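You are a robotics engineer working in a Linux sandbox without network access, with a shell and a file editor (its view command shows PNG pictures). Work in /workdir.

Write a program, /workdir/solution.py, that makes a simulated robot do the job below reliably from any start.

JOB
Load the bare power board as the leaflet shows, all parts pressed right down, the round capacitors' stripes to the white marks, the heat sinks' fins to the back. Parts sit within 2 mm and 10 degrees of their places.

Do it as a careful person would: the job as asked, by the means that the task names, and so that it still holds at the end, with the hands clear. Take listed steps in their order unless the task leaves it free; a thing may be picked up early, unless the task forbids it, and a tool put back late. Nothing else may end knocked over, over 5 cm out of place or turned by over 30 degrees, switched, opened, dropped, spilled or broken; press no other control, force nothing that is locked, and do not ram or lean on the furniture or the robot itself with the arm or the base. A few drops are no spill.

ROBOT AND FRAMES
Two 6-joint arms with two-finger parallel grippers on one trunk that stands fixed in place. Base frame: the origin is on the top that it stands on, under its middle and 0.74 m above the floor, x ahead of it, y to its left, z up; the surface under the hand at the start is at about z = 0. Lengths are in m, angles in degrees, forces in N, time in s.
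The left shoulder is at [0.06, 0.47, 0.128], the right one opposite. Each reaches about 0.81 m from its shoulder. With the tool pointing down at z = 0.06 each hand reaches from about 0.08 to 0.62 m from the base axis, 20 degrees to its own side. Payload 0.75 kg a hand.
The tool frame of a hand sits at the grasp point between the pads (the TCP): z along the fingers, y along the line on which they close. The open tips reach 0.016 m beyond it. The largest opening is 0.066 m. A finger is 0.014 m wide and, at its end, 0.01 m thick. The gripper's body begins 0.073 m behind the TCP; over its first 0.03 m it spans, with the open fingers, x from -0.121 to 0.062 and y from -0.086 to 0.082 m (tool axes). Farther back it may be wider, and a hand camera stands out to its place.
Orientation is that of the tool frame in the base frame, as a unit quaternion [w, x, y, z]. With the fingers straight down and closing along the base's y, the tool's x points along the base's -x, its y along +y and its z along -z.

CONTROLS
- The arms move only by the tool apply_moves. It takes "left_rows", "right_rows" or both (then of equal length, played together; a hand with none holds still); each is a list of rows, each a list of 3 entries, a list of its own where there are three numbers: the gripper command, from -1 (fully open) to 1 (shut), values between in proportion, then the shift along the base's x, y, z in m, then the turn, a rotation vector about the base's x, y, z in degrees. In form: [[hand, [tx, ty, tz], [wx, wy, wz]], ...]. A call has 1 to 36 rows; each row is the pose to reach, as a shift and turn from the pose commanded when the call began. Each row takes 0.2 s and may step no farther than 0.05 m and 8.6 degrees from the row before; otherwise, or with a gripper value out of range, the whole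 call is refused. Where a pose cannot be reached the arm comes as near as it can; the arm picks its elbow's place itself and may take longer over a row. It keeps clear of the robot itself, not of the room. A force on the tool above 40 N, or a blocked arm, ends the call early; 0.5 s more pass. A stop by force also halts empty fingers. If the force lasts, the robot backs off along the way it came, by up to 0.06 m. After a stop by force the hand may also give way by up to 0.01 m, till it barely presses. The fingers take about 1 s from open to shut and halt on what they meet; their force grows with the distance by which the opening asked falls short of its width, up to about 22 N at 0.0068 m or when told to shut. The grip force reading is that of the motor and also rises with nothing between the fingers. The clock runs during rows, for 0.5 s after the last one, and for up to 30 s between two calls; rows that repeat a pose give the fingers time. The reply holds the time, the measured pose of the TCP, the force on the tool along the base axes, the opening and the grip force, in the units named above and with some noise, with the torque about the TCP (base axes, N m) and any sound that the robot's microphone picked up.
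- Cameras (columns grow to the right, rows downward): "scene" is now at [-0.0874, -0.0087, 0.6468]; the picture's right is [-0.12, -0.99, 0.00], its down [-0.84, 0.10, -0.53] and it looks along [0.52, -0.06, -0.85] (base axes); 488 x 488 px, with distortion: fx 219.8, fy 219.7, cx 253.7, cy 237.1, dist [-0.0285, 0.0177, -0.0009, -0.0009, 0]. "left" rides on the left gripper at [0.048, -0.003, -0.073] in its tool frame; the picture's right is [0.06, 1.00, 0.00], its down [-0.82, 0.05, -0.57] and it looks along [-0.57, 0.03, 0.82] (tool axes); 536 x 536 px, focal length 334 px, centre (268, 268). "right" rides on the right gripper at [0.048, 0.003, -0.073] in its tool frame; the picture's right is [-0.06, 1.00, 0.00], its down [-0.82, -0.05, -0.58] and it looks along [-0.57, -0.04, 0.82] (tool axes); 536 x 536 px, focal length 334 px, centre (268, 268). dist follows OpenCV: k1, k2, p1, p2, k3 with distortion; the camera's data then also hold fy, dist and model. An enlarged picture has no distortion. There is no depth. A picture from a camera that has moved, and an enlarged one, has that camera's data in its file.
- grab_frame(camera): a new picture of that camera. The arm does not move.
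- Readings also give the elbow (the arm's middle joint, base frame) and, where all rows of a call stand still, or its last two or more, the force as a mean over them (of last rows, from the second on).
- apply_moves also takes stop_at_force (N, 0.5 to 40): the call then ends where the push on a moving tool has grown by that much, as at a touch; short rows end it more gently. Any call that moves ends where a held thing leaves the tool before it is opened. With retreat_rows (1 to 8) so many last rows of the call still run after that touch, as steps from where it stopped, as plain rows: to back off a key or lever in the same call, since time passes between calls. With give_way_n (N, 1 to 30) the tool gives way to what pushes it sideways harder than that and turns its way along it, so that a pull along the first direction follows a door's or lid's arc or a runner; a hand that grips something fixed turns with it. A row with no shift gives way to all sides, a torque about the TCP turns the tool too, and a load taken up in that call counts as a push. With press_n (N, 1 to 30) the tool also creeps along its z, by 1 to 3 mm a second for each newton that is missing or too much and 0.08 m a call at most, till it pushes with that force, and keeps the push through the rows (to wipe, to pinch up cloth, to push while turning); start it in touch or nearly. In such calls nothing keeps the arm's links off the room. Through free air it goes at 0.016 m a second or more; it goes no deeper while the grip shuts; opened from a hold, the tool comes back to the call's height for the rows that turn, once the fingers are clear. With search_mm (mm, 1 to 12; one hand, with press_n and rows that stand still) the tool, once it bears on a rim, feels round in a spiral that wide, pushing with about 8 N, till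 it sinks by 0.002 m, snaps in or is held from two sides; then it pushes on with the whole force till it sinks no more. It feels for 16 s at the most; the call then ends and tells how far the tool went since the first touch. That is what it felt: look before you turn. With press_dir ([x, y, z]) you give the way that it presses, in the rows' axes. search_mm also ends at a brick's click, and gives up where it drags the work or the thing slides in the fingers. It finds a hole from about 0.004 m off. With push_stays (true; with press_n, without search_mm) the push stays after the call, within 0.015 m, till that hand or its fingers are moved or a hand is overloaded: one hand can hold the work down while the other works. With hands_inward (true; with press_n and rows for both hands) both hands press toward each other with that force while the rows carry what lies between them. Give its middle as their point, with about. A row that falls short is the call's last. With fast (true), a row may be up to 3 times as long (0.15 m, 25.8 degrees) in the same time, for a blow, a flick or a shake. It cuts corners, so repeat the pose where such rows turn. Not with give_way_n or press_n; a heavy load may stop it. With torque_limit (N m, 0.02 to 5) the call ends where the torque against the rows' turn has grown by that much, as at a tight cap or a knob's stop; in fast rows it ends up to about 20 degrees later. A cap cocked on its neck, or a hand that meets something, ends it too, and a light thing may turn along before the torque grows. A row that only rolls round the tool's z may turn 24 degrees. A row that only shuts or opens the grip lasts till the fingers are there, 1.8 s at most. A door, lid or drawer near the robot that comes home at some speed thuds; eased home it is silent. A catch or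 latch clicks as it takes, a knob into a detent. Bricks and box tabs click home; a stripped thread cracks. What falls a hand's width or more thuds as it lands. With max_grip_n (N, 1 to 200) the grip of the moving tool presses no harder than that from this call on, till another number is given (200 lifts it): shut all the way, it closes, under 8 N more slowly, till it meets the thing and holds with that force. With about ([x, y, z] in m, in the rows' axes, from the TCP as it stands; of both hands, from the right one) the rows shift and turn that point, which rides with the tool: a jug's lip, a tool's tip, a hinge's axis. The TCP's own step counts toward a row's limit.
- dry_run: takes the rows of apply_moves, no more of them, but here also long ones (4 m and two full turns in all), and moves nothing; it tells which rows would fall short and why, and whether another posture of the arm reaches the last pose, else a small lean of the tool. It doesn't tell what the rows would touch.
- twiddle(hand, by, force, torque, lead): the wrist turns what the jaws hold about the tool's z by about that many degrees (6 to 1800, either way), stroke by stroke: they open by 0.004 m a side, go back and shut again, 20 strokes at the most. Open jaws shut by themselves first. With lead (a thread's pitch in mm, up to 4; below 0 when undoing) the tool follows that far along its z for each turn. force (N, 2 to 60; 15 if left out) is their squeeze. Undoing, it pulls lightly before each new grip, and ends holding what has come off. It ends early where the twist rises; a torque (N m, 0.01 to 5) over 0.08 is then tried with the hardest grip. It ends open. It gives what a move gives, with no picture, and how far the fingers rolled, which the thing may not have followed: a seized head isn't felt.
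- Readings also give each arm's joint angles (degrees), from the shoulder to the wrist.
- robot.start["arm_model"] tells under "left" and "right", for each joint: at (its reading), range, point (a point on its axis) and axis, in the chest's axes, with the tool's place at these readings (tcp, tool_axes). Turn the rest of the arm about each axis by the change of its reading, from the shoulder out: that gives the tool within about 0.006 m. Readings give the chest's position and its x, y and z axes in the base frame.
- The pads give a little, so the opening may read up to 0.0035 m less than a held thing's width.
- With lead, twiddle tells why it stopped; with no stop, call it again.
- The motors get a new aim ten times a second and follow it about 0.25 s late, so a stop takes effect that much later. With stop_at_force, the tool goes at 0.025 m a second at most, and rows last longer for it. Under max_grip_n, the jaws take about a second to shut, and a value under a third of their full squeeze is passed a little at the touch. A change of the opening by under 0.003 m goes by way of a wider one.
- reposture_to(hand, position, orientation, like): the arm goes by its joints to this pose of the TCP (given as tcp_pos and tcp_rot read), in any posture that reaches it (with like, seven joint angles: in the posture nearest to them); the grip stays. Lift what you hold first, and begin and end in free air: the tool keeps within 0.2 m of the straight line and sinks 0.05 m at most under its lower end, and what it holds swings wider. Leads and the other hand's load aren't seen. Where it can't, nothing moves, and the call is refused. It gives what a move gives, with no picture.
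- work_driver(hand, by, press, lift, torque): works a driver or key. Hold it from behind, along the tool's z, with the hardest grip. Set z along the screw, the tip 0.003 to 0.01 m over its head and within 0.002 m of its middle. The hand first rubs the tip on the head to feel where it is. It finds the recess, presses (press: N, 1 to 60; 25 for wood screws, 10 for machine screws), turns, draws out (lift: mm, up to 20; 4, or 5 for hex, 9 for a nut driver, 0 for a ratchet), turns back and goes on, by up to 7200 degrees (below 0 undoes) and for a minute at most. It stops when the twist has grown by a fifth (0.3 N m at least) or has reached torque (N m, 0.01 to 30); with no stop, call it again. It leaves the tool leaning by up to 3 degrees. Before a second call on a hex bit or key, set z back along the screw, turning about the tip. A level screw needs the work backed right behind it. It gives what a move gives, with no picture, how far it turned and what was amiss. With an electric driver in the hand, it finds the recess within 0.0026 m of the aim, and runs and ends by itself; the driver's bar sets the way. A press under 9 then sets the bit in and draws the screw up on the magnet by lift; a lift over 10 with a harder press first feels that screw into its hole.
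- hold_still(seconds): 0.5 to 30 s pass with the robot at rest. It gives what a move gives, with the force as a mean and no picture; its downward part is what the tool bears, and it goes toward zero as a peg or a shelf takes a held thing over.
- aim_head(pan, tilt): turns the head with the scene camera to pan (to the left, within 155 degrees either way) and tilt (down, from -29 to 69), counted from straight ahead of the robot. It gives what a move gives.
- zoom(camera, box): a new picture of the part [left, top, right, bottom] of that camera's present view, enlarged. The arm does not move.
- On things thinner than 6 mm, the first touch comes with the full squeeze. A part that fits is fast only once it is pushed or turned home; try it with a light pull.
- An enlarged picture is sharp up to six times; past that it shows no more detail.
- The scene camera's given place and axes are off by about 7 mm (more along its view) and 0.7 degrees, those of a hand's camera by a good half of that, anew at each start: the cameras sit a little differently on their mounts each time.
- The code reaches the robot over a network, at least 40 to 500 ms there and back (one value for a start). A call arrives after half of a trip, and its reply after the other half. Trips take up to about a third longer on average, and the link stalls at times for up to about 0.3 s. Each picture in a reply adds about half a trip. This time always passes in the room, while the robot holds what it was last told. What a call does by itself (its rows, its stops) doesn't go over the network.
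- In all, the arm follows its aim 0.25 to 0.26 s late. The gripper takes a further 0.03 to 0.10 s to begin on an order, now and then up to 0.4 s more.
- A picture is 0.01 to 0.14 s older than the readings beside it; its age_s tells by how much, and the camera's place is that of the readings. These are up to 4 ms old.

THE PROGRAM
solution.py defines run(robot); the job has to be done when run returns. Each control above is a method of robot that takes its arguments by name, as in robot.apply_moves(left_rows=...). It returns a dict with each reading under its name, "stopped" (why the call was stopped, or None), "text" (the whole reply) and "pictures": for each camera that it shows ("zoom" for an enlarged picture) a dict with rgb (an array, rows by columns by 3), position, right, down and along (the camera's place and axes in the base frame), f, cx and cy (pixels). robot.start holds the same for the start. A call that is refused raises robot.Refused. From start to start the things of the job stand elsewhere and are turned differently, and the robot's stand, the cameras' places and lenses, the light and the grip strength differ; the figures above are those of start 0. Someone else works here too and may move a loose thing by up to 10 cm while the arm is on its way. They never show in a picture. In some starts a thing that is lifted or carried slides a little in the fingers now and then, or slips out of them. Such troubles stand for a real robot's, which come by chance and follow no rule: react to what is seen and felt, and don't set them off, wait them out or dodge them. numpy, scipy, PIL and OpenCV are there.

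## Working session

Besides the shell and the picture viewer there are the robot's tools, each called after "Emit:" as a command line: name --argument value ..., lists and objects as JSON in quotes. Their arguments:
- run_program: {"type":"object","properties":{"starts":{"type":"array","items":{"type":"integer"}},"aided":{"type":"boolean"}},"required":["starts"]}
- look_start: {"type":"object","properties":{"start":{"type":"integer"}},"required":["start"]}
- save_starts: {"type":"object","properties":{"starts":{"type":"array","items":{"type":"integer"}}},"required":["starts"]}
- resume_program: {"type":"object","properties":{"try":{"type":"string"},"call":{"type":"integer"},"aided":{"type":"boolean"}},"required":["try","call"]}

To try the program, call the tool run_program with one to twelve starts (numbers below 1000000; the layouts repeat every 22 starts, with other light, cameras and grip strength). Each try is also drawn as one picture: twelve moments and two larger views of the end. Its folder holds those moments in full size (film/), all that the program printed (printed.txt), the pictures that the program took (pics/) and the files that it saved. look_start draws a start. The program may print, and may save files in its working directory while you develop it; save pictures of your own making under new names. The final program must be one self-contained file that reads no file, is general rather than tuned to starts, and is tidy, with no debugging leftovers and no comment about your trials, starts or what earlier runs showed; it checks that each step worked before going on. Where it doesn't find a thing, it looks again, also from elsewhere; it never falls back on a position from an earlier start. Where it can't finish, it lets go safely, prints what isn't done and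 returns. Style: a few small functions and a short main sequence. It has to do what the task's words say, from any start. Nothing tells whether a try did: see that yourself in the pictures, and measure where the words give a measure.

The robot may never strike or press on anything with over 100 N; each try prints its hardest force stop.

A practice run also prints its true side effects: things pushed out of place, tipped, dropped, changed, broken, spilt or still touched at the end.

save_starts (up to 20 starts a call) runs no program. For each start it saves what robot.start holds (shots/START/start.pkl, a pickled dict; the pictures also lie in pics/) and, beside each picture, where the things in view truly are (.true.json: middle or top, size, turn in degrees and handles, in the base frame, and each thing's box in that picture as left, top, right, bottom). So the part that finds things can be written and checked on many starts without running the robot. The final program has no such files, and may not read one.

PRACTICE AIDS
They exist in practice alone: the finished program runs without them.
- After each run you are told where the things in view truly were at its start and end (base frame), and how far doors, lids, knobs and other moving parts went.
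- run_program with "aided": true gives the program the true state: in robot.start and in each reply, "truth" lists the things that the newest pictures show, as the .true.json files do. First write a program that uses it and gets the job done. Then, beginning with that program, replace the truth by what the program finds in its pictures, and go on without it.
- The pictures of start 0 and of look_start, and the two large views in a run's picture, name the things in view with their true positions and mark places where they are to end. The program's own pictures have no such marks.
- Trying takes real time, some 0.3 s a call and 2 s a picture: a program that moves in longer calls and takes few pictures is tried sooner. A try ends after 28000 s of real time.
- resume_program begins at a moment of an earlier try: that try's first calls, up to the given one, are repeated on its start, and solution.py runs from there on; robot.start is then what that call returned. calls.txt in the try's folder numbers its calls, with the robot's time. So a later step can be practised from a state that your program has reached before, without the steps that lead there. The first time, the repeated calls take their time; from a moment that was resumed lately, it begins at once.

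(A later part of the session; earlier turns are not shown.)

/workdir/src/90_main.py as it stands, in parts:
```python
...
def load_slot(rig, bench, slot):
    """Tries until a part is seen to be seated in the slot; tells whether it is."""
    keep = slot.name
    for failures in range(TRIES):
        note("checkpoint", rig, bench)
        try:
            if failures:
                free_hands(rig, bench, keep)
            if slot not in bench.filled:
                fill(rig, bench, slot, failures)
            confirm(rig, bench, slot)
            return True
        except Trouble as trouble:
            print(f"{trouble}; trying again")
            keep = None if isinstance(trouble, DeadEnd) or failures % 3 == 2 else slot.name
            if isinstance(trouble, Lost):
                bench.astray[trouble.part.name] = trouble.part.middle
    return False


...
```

Emit:
run_program --starts '[0,1,24,3,26,6,7,8,10,11,12]' --aided true

```text
start 0: the program ran to its end; ended at 2919 s after 1436 calls; force stops 0; side effects: none; picture: runs/027_start0/film.png
truly, at the start (base frame, m): bare power board middle [0.35, -0.085, 0.026], turned -90.0 degrees; main transformer middle [0.278, 0.377, 0.02], turned 163.0 degrees; standby transformer middle [0.53, -0.374, 0.012], turned -120.0 degrees; output capacitor middle [0.35, -0.3, 0.025], turned -90.0 degrees; output capacitor middle [0.319, -0.559, 0.008], turned -6.0 degrees; output capacitor middle [0.35, 0.215, 0.025], turned -90.0 degrees; line choke middle [0.498, 0.4, 0.009], turned 140.0 degrees; ring choke middle [0.13, -0.312, 0.012], turned -128.0 degrees; mains capacitor middle [0.499, -0.306, 0.013], turned 78.0 degrees; mains capacitor middle [0.216, -0.301, 0.017], turned -74.0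 degrees; relay middle [0.168, -0.342, 0.011], turned 64.0 degrees; bridge rectifier middle [0.322, 0.347, 0.01], turned 91.0 degrees; mains header middle [0.243, 0.353, 0.012], turned 75.0 degrees; output header middle [0.429, -0.548, 0.005], turned -160.0 degrees; heat sink middle [0.523, 0.245, 0.017], turned 97.0 degrees; heat sink middle [0.182, -0.422, 0.012], turned -72.0 degrees
truly, at the end (base frame, m): bare power board middle [0.349, -0.083, 0.026], turned -90.0 degrees; main transformer middle [0.365, -0.091, 0.05], turned -90.0 degrees; standby transformer middle [0.279, -0.13, 0.045], turned -90.0 degrees; output capacitor middle [0.365, -0.186, 0.047], turned -90.0 degrees; output capacitor middle [0.318, -0.185, 0.047], turned -90.0 degrees; output capacitor middle [0.365, -0.145, 0.047], turned -90.0 degrees; line choke middle [0.319, 0.013, 0.047], turned 91.0 degrees; ring choke middle [0.318, -0.137, 0.048], turned -91.0 degrees; mains capacitor middle [0.279, -0.083, 0.044], turned -90.0 degrees; mains capacitor middle [0.319, -0.037, 0.044], turned -90.0 degrees; relay middle [0.318, -0.088, 0.043], turned 89.0 degrees; bridge rectifier middle [0.413, 0.015, 0.044], turned -90.0 degrees; mains header middle [0.28, 0.021, 0.041], turned -90.0 degrees; output header middle [0.279, -0.183, 0.041], turned -90.0 degrees; heat sink middle [0.415, -0.123, 0.05], turned -90.0 degrees; heat sink middle [0.415, -0.048, 0.05], turned -90.0 degrees

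start 1: the program ran to its end; ended at 2335 s after 1091 calls; force stops 0; side effects: none; picture: runs/027_start1/film.png
truly, at the start (base frame, m): bare power board middle [0.35, 0.015, 0.026], turned -90.0 degrees; main transformer middle [0.418, 0.492, 0.017], turned 109.0 degrees; standby transformer middle [0.136, -0.15, 0.012], turned 32.0 degrees; output capacitor middle [0.35, -0.2, 0.025], turned -90.0 degrees; output capacitor middle [0.346, -0.467, 0.008], turned 158.0 degrees; output capacitor middle [0.35, 0.315, 0.025], turned -90.0 degrees; line choke middle [0.541, 0.398, 0.009], turned -95.0 degrees; mains capacitor middle [0.497, -0.253, 0.013], turned -163.0 degrees; mains capacitor middle [0.206, -0.234, 0.013], turned 135.0 degrees; relay middle [0.153, -0.028, 0.011], turned -135.0 degrees; bridge rectifier middle [0.492, 0.138, 0.01], turned -50.0 degrees; mains header middle [0.167, 0.253, 0.008], turned 29.0 degrees; output header middle [0.242, -0.451, 0.005], turned 103.0 degrees; heat sink middle [0.54, 0.343, 0.008], turned -35.0 degrees; heat sink middle [0.168, -0.367, 0.012], turned -60.0 degrees; reservoir capacitor middle [0.255, 0.23, 0.03], turned -90.0 degrees
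truly, at the end (base frame, m): bare power board middle [0.348, 0.017, 0.026], turned -90.0 degrees; main transformer middle [0.364, 0.009, 0.05], turned 90.0 degrees; standby transformer middle [0.278, -0.03, 0.045], turned -90.0 degrees; output capacitor middle [0.317, -0.085, 0.047], turned -90.0 degrees; output capacitor middle [0.365, -0.045, 0.047], turned -90.0 degrees; output capacitor middle [0.364, -0.085, 0.047], turned -90.0 degrees; line choke middle [0.318, 0.113, 0.047], turned -89.0 degrees; ring choke middle [0.317, -0.037, 0.048], turned 90.0 degrees; mains capacitor middle [0.278, 0.017, 0.044], turned -90.0 degrees; mains capacitor middle [0.317, 0.063, 0.044], turned -90.0 degrees; relay middle [0.317, 0.013, 0.043], turned -91.0 degrees; bridge rectifier middle [0.412, 0.115, 0.044], turned -90.0 degrees; mains header middle [0.279, 0.121, 0.041], turned 90.0 degrees; output header middle [0.278, -0.083, 0.041], turned 90.0 degrees; heat sink middle [0.414, -0.023, 0.05], turned -90.0 degrees; heat sink middle [0.414, 0.052, 0.05], turned -91.0 degrees

start 24: the program ran to its end; ended at 3239 s after 1611 calls; force stops 0; side effects: none; picture: runs/027_start24/film.png
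truly, at the start (base frame, m): bare power board middle [0.35, 0.015, 0.026], turned -90.0 degrees; main transformer middle [0.37, 0.48, 0.021], turned -74.0 degrees; standby transformer middle [0.547, -0.36, 0.012], turned -9.0 degrees; output capacitor middle [0.35, -0.2, 0.025], turned -90.0 degrees; output capacitor middle [0.391, -0.432, 0.015], turned -66.0 degrees; output capacitor middle [0.35, 0.315, 0.025], turned -90.0 degrees; line choke middle [0.348, 0.177, 0.016], turned -172.0 degrees; ring choke middle [0.263, -0.46, 0.007], turned -78.0 degrees; mains capacitor middle [0.445, -0.2, 0.022], turned -90.0 degrees; mains capacitor middle [0.153, -0.217, 0.006], turned 74.0 degrees; relay middle [0.419, -0.423, 0.015], turned -110.0 degrees; bridge rectifier middle [0.499, 0.221, 0.01], turned -173.0 degrees; mains header middle [0.48, 0.159, 0.012], turned -29.0 degrees; output header middle [0.528, -0.254, 0.005], turned -167.0 degrees; heat sink middle [0.521, 0.317, 0.013], turned -144.0 degrees; heat sink middle [0.239, -0.325, 0.031], turned 18.0 degrees
truly, at the end (base frame, m): bare power board middle [0.349, 0.015, 0.026], turned -90.0 degrees; main transformer middle [0.366, 0.007, 0.05], turned 90.0 degrees; standby transformer middle [0.28, -0.033, 0.045], turned -90.0 degrees; output capacitor middle [0.366, -0.047, 0.047], turned -91.0 degrees; output capacitor middle [0.319, -0.087, 0.047], turned -90.0 degrees; output capacitor middle [0.366, -0.087, 0.047], turned -90.0 degrees; line choke middle [0.319, 0.111, 0.047], turned 90.0 degrees; ring choke middle [0.319, -0.04, 0.048], turned -90.0 degrees; mains capacitor middle [0.319, 0.06, 0.044], turned -90.0 degrees; mains capacitor middle [0.28, 0.015, 0.044], turned 90.0 degrees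; relay middle [0.319, 0.011, 0.043], turned -91.0 degrees; bridge rectifier middle [0.413, 0.113, 0.044], turned -90.0 degrees; mains header middle [0.28, 0.119, 0.041], turned -89.0 degrees; output header middle [0.28, -0.086, 0.041], turned 90.0 degrees; heat sink middle [0.415, 0.05, 0.05], turned -90.0 degrees; heat sink middle [0.415, -0.025, 0.05], turned -90.0 degrees

start 3: the program ran to its end; ended at 3521 s after 1647 calls; force stops 0; side effects: screen cloth is still touched; picture: runs/027_start3/film.png
truly, at the start (base frame, m): bare power board middle [0.35, -0.035, 0.026], turned -90.0 degrees; main transformer middle [0.46, 0.443, 0.017], turned -5.0 degrees; standby transformer middle [0.209, -0.261, 0.019], turned -144.0 degrees; output capacitor middle [0.27, -0.188, 0.015], turned 95.0 degrees; output capacitor middle [0.35, -0.42, 0.025], turned -90.0 degrees; output capacitor middle [0.35, 0.265, 0.025], turned -90.0 degrees; line choke middle [0.138, 0.149, 0.009], turned 38.0 degrees; ring choke middle [0.454, -0.492, 0.011], turned 38.0 degrees; mains capacitor middle [0.445, -0.25, 0.022], turned -90.0 degrees; mains capacitor middle [0.165, -0.22, 0.006], turned 118.0 degrees; relay middle [0.378, -0.197, 0.015], turned -154.0 degrees; bridge rectifier middle [0.13, 0.116, 0.003], turned 132.0 degrees; mains header middle [0.167, 0.033, 0.005], turned 7.0 degrees; output header middle [0.353, -0.479, 0.012], turned 41.0 degrees; heat sink middle [0.499, 0.236, 0.022], turned -15.0 degrees; heat sink middle [0.197, -0.471, 0.022], turned -101.0 degrees
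truly, at the end (base frame, m): bare power board middle [0.348, -0.034, 0.026], turned -90.0 degrees; main transformer middle [0.365, -0.042, 0.05], turned 90.0 degrees; standby transformer middle [0.278, -0.081, 0.045], turned 90.0 degrees; output capacitor middle [0.364, -0.136, 0.047], turned -91.0 degrees; output capacitor middle [0.317, -0.136, 0.047], turned -90.0 degrees; output capacitor middle [0.364, -0.096, 0.047], turned -90.0 degrees; line choke middle [0.318, 0.062, 0.047], turned 90.0 degrees; ring choke middle [0.318, -0.088, 0.048], turned -91.0 degrees; mains capacitor middle [0.279, -0.034, 0.044], turned -90.0 degrees; mains capacitor middle [0.318, 0.013, 0.044], turned 89.0 degrees; relay middle [0.318, -0.038, 0.043], turned -89.0 degrees; bridge rectifier middle [0.412, 0.064, 0.044], turned 91.0 degrees; mains header middle [0.28, 0.071, 0.041], turned -91.0 degrees; output header middle [0.278, -0.134, 0.041], turned -90.0 degrees; heat sink middle [0.414, -0.074, 0.05], turned -90.0 degrees; heat sink middle [0.414, 0.001, 0.05], turned -90.0 degrees

start 26: the program ran to its end; ended at 4001 s after 2004 calls; force stops 0; side effects: none; picture: runs/027_start26/film.png
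truly, at the start (base frame, m): bare power board middle [0.35, 0.115, 0.026], turned -90.0 degrees; main transformer middle [0.409, 0.573, 0.02], turned -104.0 degrees; standby transformer middle [0.292, -0.358, 0.012], turned -155.0 degrees; output capacitor middle [0.35, -0.1, 0.025], turned -90.0 degrees; output capacitor middle [0.359, -0.36, 0.008], turned -17.0 degrees; output capacitor middle [0.35, 0.415, 0.025], turned -90.0 degrees; line choke middle [0.498, 0.12, 0.016], turned 49.0 degrees; ring choke middle [0.196, -0.314, 0.014], turned 37.0 degrees; mains capacitor middle [0.517, -0.149, 0.015], turned -179.0 degrees; mains capacitor middle [0.255, -0.1, 0.022], turned -90.0 degrees; relay middle [0.126, -0.094, 0.011], turned -179.0 degrees; bridge rectifier middle [0.382, 0.598, 0.003], turned 105.0 degrees; mains header middle [0.345, 0.553, 0.012], turned -144.0 degrees; output header middle [0.334, -0.322, 0.012], turned -175.0 degrees; heat sink middle [0.5, 0.454, 0.022], turned 23.0 degrees; heat sink middle [0.192, -0.246, 0.021], turned 168.0 degrees
truly, at the end (base frame, m): bare power board middle [0.345, 0.118, 0.026], turned -90.0 degrees; main transformer middle [0.362, 0.11, 0.05], turned -90.0 degrees; output capacitor middle [0.362, 0.016, 0.047], turned -91.0 degrees; output capacitor middle [0.315, 0.016, 0.047], turned -92.0 degrees; output capacitor middle [0.362, 0.056, 0.047], turned -90.0 degrees; line choke middle [0.315, 0.214, 0.047], turned -90.0 degrees; ring choke middle [0.315, 0.064, 0.048], turned -90.0 degrees; mains capacitor middle [0.315, 0.164, 0.044], turned -90.0 degrees; relay middle [0.316, 0.114, 0.043], turned -90.0 degrees; bridge rectifier middle [0.409, 0.216, 0.044], turned -90.0 degrees; mains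 header middle [0.276, 0.222, 0.041], turned -90.0 degrees; output header middle [0.276, 0.018, 0.041], turned -91.0 degrees; heat sink middle [0.412, 0.078, 0.05], turned -90.0 degrees; heat sink middle [0.412, 0.153, 0.05], turned -90.0 degrees; reservoir capacitor middle [0.362, 0.216, 0.052], turned -90.0 degrees; reservoir capacitor middle [0.362, 0.168, 0.052], turned -91.0 degrees

start 6: the program ran to its end; ended at 2347 s after 1095 calls; force stops 0; side effects: none; picture: runs/027_start6/film.png
truly, at the start (base frame, m): bare power board middle [0.35, -0.185, 0.026], turned -90.0 degrees; main transformer middle [0.152, 0.103, 0.016], turned -102.0 degrees; standby transformer middle [0.489, -0.285, 0.019], turned 157.0 degrees; output capacitor middle [0.231, -0.352, 0.015], turned 30.0 degrees; output capacitor middle [0.35, -0.57, 0.025], turned -90.0 degrees; output capacitor middle [0.35, 0.115, 0.025], turned -90.0 degrees; line choke middle [0.547, 0.257, 0.013], turned -2.0 degrees; mains capacitor middle [0.454, -0.343, 0.015], turned -2.0 degrees; mains capacitor middle [0.208, -0.451, 0.013], turned 32.0 degrees; relay middle [0.477, -0.168, 0.018], turned 123.0 degrees; bridge rectifier middle [0.5, -0.104, 0.01], turned 115.0 degrees; mains header middle [0.402, 0.29, 0.005], turned -133.0 degrees; output header middle [0.306, -0.621, 0.012], turned -39.0 degrees; heat sink middle [0.447, 0.115, 0.028], turned -90.0 degrees; heat sink middle [0.195, -0.591, 0.015], turned -16.0 degrees; reservoir capacitor middle [0.153, 0.017, 0.012], turned 0.0 degrees
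truly, at the end (base frame, m): bare power board middle [0.348, -0.186, 0.026], turned -89.0 degrees; main transformer middle [0.365, -0.194, 0.05], turned 91.0 degrees; standby transformer middle [0.279, -0.234, 0.045], turned -89.0 degrees; output capacitor middle [0.365, -0.248, 0.047], turned -89.0 degrees; output capacitor middle [0.366, -0.288, 0.047], turned -89.0 degrees; output capacitor middle [0.319, -0.289, 0.047], turned -91.0 degrees; ring choke middle [0.318, -0.241, 0.048], turned -89.0 degrees; mains capacitor middle [0.279, -0.187, 0.044], turned -90.0 degrees; mains capacitor middle [0.317, -0.141, 0.044], turned -89.0 degrees; relay middle [0.318, -0.191, 0.043], turned 90.0 degrees; bridge rectifier middle [0.411, -0.088, 0.044], turned -87.0 degrees; output header middle [0.28, -0.287, 0.041], turned -89.0 degrees; heat sink middle [0.415, -0.226, 0.05], turned -89.0 degrees; heat sink middle [0.414, -0.151, 0.05], turned -89.0 degrees; reservoir capacitor middle [0.364, -0.088, 0.052], turned -89.0 degrees; reservoir capacitor middle [0.365, -0.136, 0.052], turned -90.0 degrees

start 7: the program ran to its end; ended at 2140 s after 985 calls; force stops 0; side effects: none; picture: runs/027_start7/film.png
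truly, at the start (base frame, m): bare power board middle [0.335, 0.124, 0.026], turned 80.0 degrees; main transformer middle [0.4, 0.578, 0.02], turned -124.0 degrees; standby transformer middle [0.547, -0.297, 0.012], turned -174.0 degrees; output capacitor middle [0.35, -0.1, 0.025], turned -90.0 degrees; output capacitor middle [0.341, -0.392, 0.008], turned 43.0 degrees; output capacitor middle [0.35, 0.415, 0.025], turned -90.0 degrees; line choke middle [0.218, 0.504, 0.02], turned 89.0 degrees; ring choke middle [0.155, -0.106, 0.007], turned -114.0 degrees; mains capacitor middle [0.486, -0.062, 0.013], turned 106.0 degrees; mains capacitor middle [0.255, -0.1, 0.022], turned -90.0 degrees; relay middle [0.491, -0.191, 0.015], turned 147.0 degrees; mains header middle [0.116, 0.245, 0.005], turned -111.0 degrees; output header middle [0.461, -0.366, 0.005], turned 102.0 degrees; heat sink middle [0.51, 0.442, 0.021], turned 179.0 degrees; heat sink middle [0.224, -0.33, 0.015], turned 70.0 degrees; reservoir capacitor middle [0.162, 0.356, 0.012], turned 102.0 degrees
truly, at the end (base frame, m): bare power board middle [0.334, 0.124, 0.026], turned 80.0 degrees; main transformer middle [0.318, 0.136, 0.05], turned -100.0 degrees; standby transformer middle [0.409, 0.16, 0.045], turned 80.0 degrees; output capacitor middle [0.38, 0.22, 0.047], turned 79.0 degrees; output capacitor middle [0.327, 0.189, 0.047], turned 80.0 degrees; output capacitor middle [0.334, 0.228, 0.047], turned 81.0 degrees; line choke middle [0.347, 0.025, 0.047], turned 80.0 degrees; ring choke middle [0.372, 0.173, 0.048], turned -100.0 degrees; mains capacitor middle [0.356, 0.074, 0.044], turned -100.0 degrees; mains capacitor middle [0.402, 0.113, 0.044], turned -100.0 degrees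; relay middle [0.364, 0.124, 0.043], turned 80.0 degrees; bridge rectifier middle [0.254, 0.038, 0.044], turned 80.0 degrees; mains header middle [0.384, 0.01, 0.041], turned 81.0 degrees; output header middle [0.418, 0.211, 0.041], turned -100.0 degrees; heat sink middle [0.263, 0.101, 0.05], turned 80.0 degrees; heat sink middle [0.275, 0.175, 0.05], turned 80.0 degrees

start 8: the program did not end by itself; ended at 21135 s after 10495 calls; force stops 1, the hardest at 40 N; side effects: pb sink0 is still touched; picture: runs/027_start8/film.png
truly, at the start (base frame, m): bare power board middle [0.35, 0.015, 0.026], turned -90.0 degrees; main transformer middle [0.532, 0.347, 0.018], turned 52.0 degrees; standby transformer middle [0.529, -0.413, 0.01], turned 75.0 degrees; output capacitor middle [0.271, -0.149, 0.015], turned -90.0 degrees; output capacitor middle [0.35, -0.37, 0.025], turned -90.0 degrees; output capacitor middle [0.35, 0.315, 0.025], turned -90.0 degrees; line choke middle [0.419, 0.509, 0.009], turned -134.0 degrees; ring choke middle [0.358, -0.403, 0.026], turned 157.0 degrees; mains capacitor middle [0.503, -0.198, 0.013], turned 97.0 degrees; mains capacitor middle [0.239, -0.149, 0.013], turned -81.0 degrees; relay middle [0.481, -0.46, 0.011], turned -15.0 degrees; bridge rectifier middle [0.504, 0.104, 0.01], turned -57.0 degrees; mains header middle [0.34, 0.179, 0.012], turned 29.0 degrees; output header middle [0.538, -0.268, 0.005], turned -21.0 degrees; heat sink middle [0.162, -0.243, 0.008], turned 75.0 degrees; reservoir capacitor middle [0.153, 0.254, 0.013], turned 96.0 degrees
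truly, at the end (base frame, m): bare power board middle [0.385, 0.141, 0.026], turned -83.0 degrees; main transformer middle [0.387, 0.253, 0.056], turned 87.0 degrees; standby transformer middle [0.285, -0.01, 0.019], turned 66.0 degrees; output capacitor middle [0.322, -0.021, 0.015], turned -83.0 degrees; output capacitor middle [0.108, -0.394, 0.008], turned -90.0 degrees; output capacitor middle [0.362, -0.027, 0.015], turned -173.0 degrees; ring choke middle [0.334, -0.039, 0.014], turned 96.0 degrees; mains capacitor middle [0.316, 0.132, 0.044], turned 97.0 degrees; mains capacitor middle [0.349, 0.183, 0.044], turned 97.0 degrees; relay middle [0.356, 0.133, 0.043], turned -83.0 degrees; bridge rectifier middle [0.436, 0.246, 0.044], turned 97.0 degrees; mains header middle [0.304, 0.235, 0.041], turned -83.0 degrees; output header middle [0.329, 0.033, 0.041], turned 97.0 degrees; heat sink middle [0.4, -0.035, 0.032], turned -88.0 degrees; heat sink middle [0.434, -0.023, 0.015], turned -87.0 degrees; reservoir capacitor middle [0.153, 0.255, 0.013], turned 96.0 degrees

start 10: the program ran to its end; ended at 2146 s after 1015 calls; force stops 0; side effects: none; picture: runs/027_start10/film.png
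truly, at the start (base frame, m): bare power board middle [0.35, 0.015, 0.026], turned -90.0 degrees; main transformer middle [0.191, 0.421, 0.023], turned 36.0 degrees; standby transformer middle [0.445, -0.285, 0.023], turned -90.0 degrees; output capacitor middle [0.35, -0.2, 0.025], turned -90.0 degrees; output capacitor middle [0.373, -0.462, 0.008], turned 13.0 degrees; output capacitor middle [0.35, 0.315, 0.025], turned -90.0 degrees; line choke middle [0.478, 0.018, 0.016], turned -124.0 degrees; ring choke middle [0.174, -0.024, 0.007], turned 95.0 degrees; mains capacitor middle [0.503, -0.259, 0.013], turned 42.0 degrees; mains capacitor middle [0.326, -0.144, 0.013], turned 3.0 degrees; relay middle [0.549, -0.283, 0.011], turned -143.0 degrees; bridge rectifier middle [0.145, 0.126, 0.003], turned 92.0 degrees; mains header middle [0.289, 0.506, 0.009], turned 99.0 degrees; output header middle [0.427, -0.42, 0.012], turned 151.0 degrees; heat sink middle [0.488, 0.318, 0.02], turned 70.0 degrees; reservoir capacitor middle [0.158, 0.214, 0.012], turned -110.0 degrees
truly, at the end (base frame, m): bare power board middle [0.346, 0.016, 0.026], turned -91.0 degrees; main transformer middle [0.362, 0.008, 0.05], turned -91.0 degrees; standby transformer middle [0.276, -0.03, 0.045], turned -91.0 degrees; output capacitor middle [0.361, -0.086, 0.047], turned -92.0 degrees; output capacitor middle [0.314, -0.085, 0.047], turned -91.0 degrees; output capacitor middle [0.362, -0.046, 0.047], turned -91.0 degrees; line choke middle [0.317, 0.113, 0.047], turned 89.0 degrees; ring choke middle [0.315, -0.037, 0.048], turned 88.0 degrees; mains capacitor middle [0.317, 0.063, 0.044], turned 89.0 degrees; mains capacitor middle [0.277, 0.017, 0.044], turned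 89.0 degrees; relay middle [0.316, 0.013, 0.043], turned -90.0 degrees; bridge rectifier middle [0.412, 0.113, 0.044], turned -91.0 degrees; mains header middle [0.279, 0.121, 0.041], turned 89.0 degrees; output header middle [0.276, -0.083, 0.041], turned 89.0 degrees; heat sink middle [0.413, 0.05, 0.05], turned -91.0 degrees; heat sink middle [0.412, -0.025, 0.05], turned -91.0 degrees

start 11: the program ran to its end; ended at 2631 s after 1226 calls; force stops 0; side effects: none; picture: runs/027_start11/film.png
truly, at the start (base frame, m): bare power board middle [0.35, 0.115, 0.026], turned -90.0 degrees; main transformer middle [0.28, 0.568, 0.02], turned 10.0 degrees; standby transformer middle [0.136, -0.12, 0.012], turned -37.0 degrees; output capacitor middle [0.35, -0.1, 0.025], turned -90.0 degrees; output capacitor middle [0.302, -0.352, 0.008], turned -13.0 degrees; output capacitor middle [0.35, 0.415, 0.025], turned -90.0 degrees; line choke middle [0.528, 0.36, 0.01], turned -26.0 degrees; ring choke middle [0.554, -0.197, 0.007], turned -48.0 degrees; mains capacitor middle [0.488, -0.078, 0.02], turned -171.0 degrees; mains capacitor middle [0.276, -0.05, 0.013], turned 0.0 degrees; relay middle [0.493, -0.154, 0.015], turned -130.0 degrees; bridge rectifier middle [0.217, 0.474, 0.013], turned -92.0 degrees; mains header middle [0.166, 0.121, 0.005], turned -142.0 degrees; output header middle [0.243, -0.341, 0.01], turned -24.0 degrees; heat sink middle [0.528, 0.454, 0.012], turned 8.0 degrees; heat sink middle [0.17, -0.253, 0.012], turned 6.0 degrees
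truly, at the end (base frame, m): bare power board middle [0.348, 0.114, 0.026], turned -90.0 degrees; main transformer middle [0.365, 0.106, 0.05], turned -90.0 degrees; standby transformer middle [0.279, 0.067, 0.045], turned 90.0 degrees; output capacitor middle [0.318, 0.012, 0.047], turned -92.0 degrees; output capacitor middle [0.365, 0.012, 0.047], turned -90.0 degrees; output capacitor middle [0.365, 0.052, 0.047], turned -91.0 degrees; line choke middle [0.318, 0.21, 0.047], turned -90.0 degrees; ring choke middle [0.318, 0.06, 0.048], turned 90.0 degrees; mains capacitor middle [0.279, 0.114, 0.044], turned -90.0 degrees; mains capacitor middle [0.318, 0.16, 0.044], turned 89.0 degrees; relay middle [0.318, 0.11, 0.043], turned -90.0 degrees; bridge rectifier middle [0.412, 0.212, 0.044], turned 90.0 degrees; output header middle [0.279, 0.014, 0.041], turned 90.0 degrees; heat sink middle [0.414, 0.074, 0.05], turned -90.0 degrees; heat sink middle [0.414, 0.149, 0.05], turned -90.0 degrees; reservoir capacitor middle [0.365, 0.212, 0.052], turned -90.0 degrees

start 12: the program ran to its end; ended at 2762 s after 1194 calls; force stops 1, the hardest at 40 N; side effects: none; picture: runs/027_start12/film.png
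truly, at the start (base frame, m): bare power board middle [0.3, 0.165, 0.026], turned -90.0 degrees; main transformer middle [0.488, 0.584, 0.017], turned -3.0 degrees; standby transformer middle [0.115, -0.025, 0.01], turned 126.0 degrees; output capacitor middle [0.3, -0.05, 0.025], turned -90.0 degrees; output capacitor middle [0.225, -0.268, 0.015], turned -98.0 degrees; output capacitor middle [0.3, 0.465, 0.025], turned -90.0 degrees; line choke middle [0.382, 0.439, 0.025], turned -104.0 degrees; ring choke middle [0.438, -0.308, 0.013], turned -125.0 degrees; mains capacitor middle [0.481, -0.111, 0.006], turned -137.0 degrees; mains capacitor middle [0.205, -0.05, 0.022], turned -90.0 degrees; relay middle [0.452, -0.039, 0.018], turned 138.0 degrees; bridge rectifier middle [0.428, 0.162, 0.01], turned 88.0 degrees; mains header middle [0.093, 0.21, 0.005], turned -112.0 degrees; output header middle [0.445, 0.087, 0.012], turned 27.0 degrees; heat sink middle [0.457, 0.443, 0.021], turned 147.0 degrees; heat sink middle [0.13, -0.106, 0.012], turned -142.0 degrees
truly, at the end (base frame, m): bare power board middle [0.267, 0.171, 0.026], turned -86.0 degrees; main transformer middle [0.285, 0.164, 0.05], turned -86.0 degrees; standby transformer middle [0.202, 0.119, 0.045], turned -86.0 degrees; output capacitor middle [0.244, 0.067, 0.047], turned -86.0 degrees; output capacitor middle [0.291, 0.07, 0.047], turned -82.0 degrees; output capacitor middle [0.289, 0.11, 0.047], turned -85.0 degrees; line choke middle [0.329, 0.451, 0.025], turned -100.0 degrees; ring choke middle [0.241, 0.115, 0.048], turned 94.0 degrees; mains capacitor middle [0.234, 0.215, 0.044], turned -85.0 degrees; mains capacitor middle [0.199, 0.166, 0.044], turned -86.0 degrees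; relay middle [0.238, 0.165, 0.043], turned 94.0 degrees; bridge rectifier middle [0.324, 0.274, 0.044], turned -86.0 degrees; mains header middle [0.191, 0.27, 0.041], turned 94.0 degrees; output header middle [0.206, 0.066, 0.041], turned -86.0 degrees; heat sink middle [0.336, 0.136, 0.05], turned -86.0 degrees; heat sink middle [0.331, 0.211, 0.05], turned -86.0 degrees
```

```bash
cd /workdir; for d in runs/027_*; do echo "== $d $(grep -c 'trying again' $d/log.txt) retries; False: $(grep 'RESULT.*False' $d/log.txt | cut -d' ' -f2-4 | tr '\n' ';') last ck: $(grep checkpoint $d/log.txt | tail -1); heard $(grep heard $d/log.txt | tail -1 | awk '{print $NF}')"; done; cat runs/027_*/log.txt | grep 'trying again' | sed 's/; trying again//' | sed -E 's/(fuse cover|fuse|output header|mains header|bridge rectifier|relay|mains capacitor|ring choke|line choke|output capacitor|standby transformer|main transformer|heat sink|reservoir capacitor)/X/' | cut -c1-70 | sort | uniq -c | sort -rn
```

```text
== runs/027_start0 4 retries; False:  last ck: 1378 2777 checkpoint ==== filled 18 loose 6 cpu 913 rss 230 wall 21:45; heard 6
== runs/027_start1 2 retries; False:  last ck: 995 2096 checkpoint ==== filled 18 loose 1 cpu 812 rss 227 wall 20:38; heard 6
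== runs/027_start10 2 retries; False:  last ck: 963 2000 checkpoint ==== filled 18 loose 8 cpu 784 rss 228 wall 20:37; heard 6
== runs/027_start11 4 retries; False:  last ck: 1157 2440 checkpoint ==== filled 18 loose 6 cpu 1019 rss 236 wall 20:54; heard 6
== runs/027_start12 13 retries; False: line choke False;reservoir capacitor False; last ck: 1176 2709 checkpoint ==== filled 17 loose 5 cpu 1316 rss 261 wall 21:04; heard 5
== runs/027_start24 7 retries; False: fuse False 1378; last ck: 1537 3058 checkpoint ==== filled 17 loose 1 cpu 1359 rss 232 wall 21:14; heard 5
== runs/027_start26 6 retries; False:  last ck: 1919 3823 checkpoint ==== filled 18 loose 4 cpu 1816 rss 235 wall 21:38; heard 6
== runs/027_start3 7 retries; False:  last ck: 1571 3332 checkpoint ==== filled 18 loose 5 cpu 1246 rss 231 wall 22:03; heard 6
== runs/027_start6 2 retries; False:  last ck: 1048 2214 checkpoint ==== filled 18 loose 3 cpu 855 rss 232 wall 21:22; heard 6
== runs/027_start7 2 retries; False:  last ck: 920 1939 checkpoint ==== filled 18 loose 5 cpu 785 rss 232 wall 20:37; heard 6
== runs/027_start8 60 retries; False: fuse False 634;ring choke False;line choke False;output capacitor False;output capacitor False;output capacitor False;standby transformer False;main transformer False;heat sink False; last ck: 10415 20965 checkpoint ==== filled 7 loose 6 cpu 8574 rss 245 wall 03:06; heard 1
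     35 no X was found
     17 the X has slipped out of the fingers
     10 the fingers missed the X
      8 the X has moved
      8 the X does not go in
      7 the fingers did not get round the X
      5 the X lies badly in the fingers
      5 the X has not stayed in its place
      4 there is no room to grasp the X
      2 the right arm did not arrive
      2 the X is not seen between the fingers
      2 no free way for the left arm
      1 the X is not seen from the other hand
      1 no free way for the right arm
      1 a step is out of the right arm's reach
      1 a move was stopped (stopped in row 1 (left hand): the force on the too
```

```bash
cd /workdir; grep -E "RESULT|trying again|heard|checkpoint" runs/027_start8/log.txt | cut -c1-130 | head -90
```

```text
106 384 checkpoint ==== filled 0 loose 24 cpu 241 rss 221 wall 19:45
no free way for the right arm; trying again
175 534 checkpoint ==== filled 0 loose 21 cpu 313 rss 221 wall 19:51
no free way for the left arm; trying again
181 565 checkpoint ==== filled 0 loose 21 cpu 325 rss 221 wall 19:52
the fingers missed the fuse; trying again
192 603 checkpoint ==== filled 0 loose 21 cpu 333 rss 221 wall 19:53
no free way for the left arm; trying again
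195 616 checkpoint ==== filled 0 loose 21 cpu 341 rss 221 wall 19:53
the right arm did not arrive; trying again
197 622 checkpoint ==== filled 0 loose 21 cpu 342 rss 221 wall 19:53
the right arm did not arrive; trying again
RESULT fuse False 634 250
206 638 checkpoint ==== filled 0 loose 21 cpu 345 rss 221 wall 19:53
230 682 heard heard: snap 1
RESULT fuse cover True 700 63
243 700 checkpoint ==== filled 1 loose 20 cpu 355 rss 221 wall 19:54
RESULT output header True 824 124
307 824 checkpoint ==== filled 2 loose 19 cpu 378 rss 229 wall 19:57
RESULT mains header True 944 119
362 944 checkpoint ==== filled 3 loose 18 cpu 406 rss 229 wall 19:59
RESULT bridge rectifier True 1029 85
410 1029 checkpoint ==== filled 4 loose 17 cpu 420 rss 229 wall 20:01
RESULT relay True 1088 59
444 1088 checkpoint ==== filled 5 loose 16 cpu 430 rss 229 wall 20:02
the fingers missed the mains capacitor; trying again
455 1113 checkpoint ==== filled 5 loose 16 cpu 437 rss 229 wall 20:03
the mains capacitor is not seen between the fingers; trying again
470 1146 checkpoint ==== filled 5 loose 15 cpu 445 rss 229 wall 20:04
RESULT mains capacitor True 1242 154
520 1242 checkpoint ==== filled 6 loose 15 cpu 459 rss 229 wall 20:06
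RESULT mains capacitor True 1333 92
568 1333 checkpoint ==== filled 7 loose 14 cpu 474 rss 229 wall 20:08
582 1367 heard heard: thud 1
the ring choke has slipped out of the fingers; trying again
584 1369 checkpoint ==== filled 7 loose 13 cpu 486 rss 229 wall 20:10
the ring choke has slipped out of the fingers; trying again
602 1405 checkpoint ==== filled 7 loose 13 cpu 496 rss 229 wall 20:11
the ring choke has slipped out of the fingers; trying again
622 1444 checkpoint ==== filled 7 loose 13 cpu 509 rss 229 wall 20:13
the ring choke has slipped out of the fingers; trying again
646 1495 checkpoint ==== filled 7 loose 13 cpu 524 rss 229 wall 20:15
the ring choke has not stayed in its place; trying again
692 1584 checkpoint ==== filled 7 loose 13 cpu 551 rss 232 wall 20:18
no ring choke was found; trying again
RESULT ring choke False 2627 1294
1173 2627 checkpoint ==== filled 7 loose 13 cpu 1034 rss 232 wall 20:56
no line choke was found; trying again
1479 3202 checkpoint ==== filled 7 loose 12 cpu 1288 rss 232 wall 21:17
no line choke was found; trying again
1790 3782 checkpoint ==== filled 7 loose 12 cpu 1549 rss 232 wall 21:33
no line choke was found; trying again
2099 4351 checkpoint ==== filled 7 loose 12 cpu 1786 rss 232 wall 21:47
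the line choke has moved; trying again
2225 4631 checkpoint ==== filled 7 loose 13 cpu 1892 rss 232 wall 21:53
no line choke was found; trying again
2528 5178 checkpoint ==== filled 7 loose 12 cpu 2102 rss 232 wall 22:03
no line choke was found; trying again
RESULT line choke False 5707 3080
2826 5707 checkpoint ==== filled 7 loose 12 cpu 2309 rss 232 wall 22:14
the output capacitor has not stayed in its place; trying again
2959 6040 checkpoint ==== filled 7 loose 9 cpu 2471 rss 233 wall 22:21
no output capacitor was found; trying again
3277 6709 checkpoint ==== filled 7 loose 9 cpu 2790 rss 233 wall 22:34
no output capacitor was found; trying again
3593 7368 checkpoint ==== filled 7 loose 9 cpu 3109 rss 233 wall 22:47
no output capacitor was found; trying again
3908 8031 checkpoint ==== filled 7 loose 9 cpu 3421 rss 233 wall 22:59
no output capacitor was found; trying again
4247 8687 checkpoint ==== filled 7 loose 9 cpu 3698 rss 233 wall 23:11
no output capacitor was found; trying again
RESULT output capacitor False 9438 3730
4578 9438 checkpoint ==== filled 7 loose 9 cpu 4090 rss 233 wall 23:26
no output capacitor was found; trying again
4910 10162 checkpoint ==== filled 7 loose 9 cpu 4453 rss 233 wall 23:40
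no output capacitor was found; trying again
5219 10767 checkpoint ==== filled 7 loose 9 cpu 4718 rss 233 wall 23:52
no output capacitor was found; trying again
5541 11406 checkpoint ==== filled 7 loose 9 cpu 5001 rss 233 wall 00:04
no output capacitor was found; trying again
5843 12069 checkpoint ==== filled 7 loose 9 cpu 5345 rss 233 wall 00:17
no output capacitor was found; trying again
6162 12667 checkpoint ==== filled 7 loose 9 cpu 5605 rss 234 wall 00:29
no output capacitor was found; trying again
RESULT output capacitor False 13276 3838
6467 13276 checkpoint ==== filled 7 loose 9 cpu 5881 rss 234 wall 00:40
no output capacitor was found; trying again
6765 13900 checkpoint ==== filled 7 loose 9 cpu 6165 rss 234 wall 00:51
no output capacitor was found; trying again
7071 14550 checkpoint ==== filled 7 loose 9 cpu 6492 rss 234 wall 01:04
```

```bash
cd /workdir; for d in runs/027_*; do echo "$d $(grep checkpoint $d/log.txt | head -1 | awk '{print $2,$10,$NF}') | $(grep checkpoint $d/log.txt | tail -1 | awk '{print $2,$10,$NF}')"; done; for s in 0 1 24 3 26 6 7 10 11 12; do echo "== $s"; grep -B1 -E "trying again" runs/027_start$s/log.txt | grep -v '^--' | cut -c1-150 | awk '/trying again/{print prev" >> "$0} {prev=$1" "$2}'; done
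```

```text
runs/027_start0 381 258 19:51 | 2777 913 21:45
runs/027_start1 365 240 19:44 | 2096 812 20:38
runs/027_start10 348 235 19:44 | 2000 784 20:37
runs/027_start11 387 268 19:47 | 2440 1019 20:54
runs/027_start12 364 264 19:46 | 2709 1316 21:04
runs/027_start24 350 246 19:47 | 3058 1359 21:14
runs/027_start26 367 261 19:47 | 3823 1816 21:38
runs/027_start3 428 314 19:49 | 3332 1246 22:03
runs/027_start6 332 224 19:48 | 2214 855 21:22
runs/027_start7 414 307 19:49 | 1939 785 20:37
runs/027_start8 384 241 19:45 | 20965 8574 03:06
== 0
374 732 >> no fuse cover was found; trying again
561 962 >> no fuse cover was found; trying again
612 1054 >> the fingers missed the fuse cover; trying again
truth (221.0 >> the mains header has moved; trying again
== 1
118 394 >> the fingers missed the fuse; trying again
321 738 >> the fingers did not get round the bridge rectifier; trying again
== 24
113 391 >> the fingers missed the fuse; trying again
280 651 >> no fuse was found; trying again
truth (528.0 >> there is no room to grasp the fuse; trying again
391 846 >> there is no room to grasp the fuse; trying again
400 871 >> the fingers missed the fuse; trying again
711 1378 >> no fuse was found; trying again
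1372 2716 >> the fingers did not get round the heat sink; trying again
== 3
252 718 >> the fingers did not get round the mains header; trying again
truth (454.0 >> the ring choke has moved; trying again
531 1241 >> the ring choke has not stayed in its place; trying again
772 1639 >> no ring choke was found; trying again
1041 2114 >> no ring choke was found; trying again
1211 2505 >> the fingers missed the output capacitor; trying again
1222 2548 >> the fingers missed the output capacitor; trying again
== 26
600 1220 >> the fingers missed the ring choke; trying again
truth (196.0 >> no ring choke was found; trying again
truth (196.0 >> the ring choke has moved; trying again
1470 2822 >> the fingers did not get round the output capacitor; trying again
1597 3120 >> the fingers did not get round the heat sink; trying again
1919 3823 >> no reservoir capacitor was found; trying again
== 6
truth (343.0 >> the bridge rectifier is not seen from the other hand; trying again
775 1597 >> the fingers missed the standby transformer; trying again
== 7
747 1564 >> the main transformer is not seen between the fingers; trying again
748 1570 >> the main transformer has slipped out of the fingers; trying again
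== 10
truth (362.0 >> the output capacitor has moved; trying again
805 1614 >> the fingers did not get round the main transformer; trying again
== 11
140 455 >> there is no room to grasp the fuse; trying again
242 616 >> there is no room to grasp the fuse; trying again
315 758 >> the fuse has moved; trying again
374 865 >> the fuse cover has moved; trying again
== 12
246 598 >> the fingers did not get round the mains header; trying again
519 1041 >> the line choke has slipped out of the fingers; trying again
535 1076 >> the line choke has slipped out of the fingers; trying again
557 1118 >> the line choke has slipped out of the fingers; trying again
578 1158 >> the line choke has slipped out of the fingers; trying again
594 1190 >> the line choke has slipped out of the fingers; trying again
613 1225 >> the line choke has slipped out of the fingers; trying again
1109 2481 >> the reservoir capacitor has slipped out of the fingers; trying again
1125 2536 >> the reservoir capacitor has slipped out of the fingers; trying again
1141 2588 >> the reservoir capacitor has slipped out of the fingers; trying again
1157 2645 >> the reservoir capacitor has slipped out of the fingers; trying again
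1174 2707 >> the reservoir capacitor has slipped out of the fingers; trying again
1190 2756 >> the reservoir capacitor has slipped out of the fingers; trying again
```

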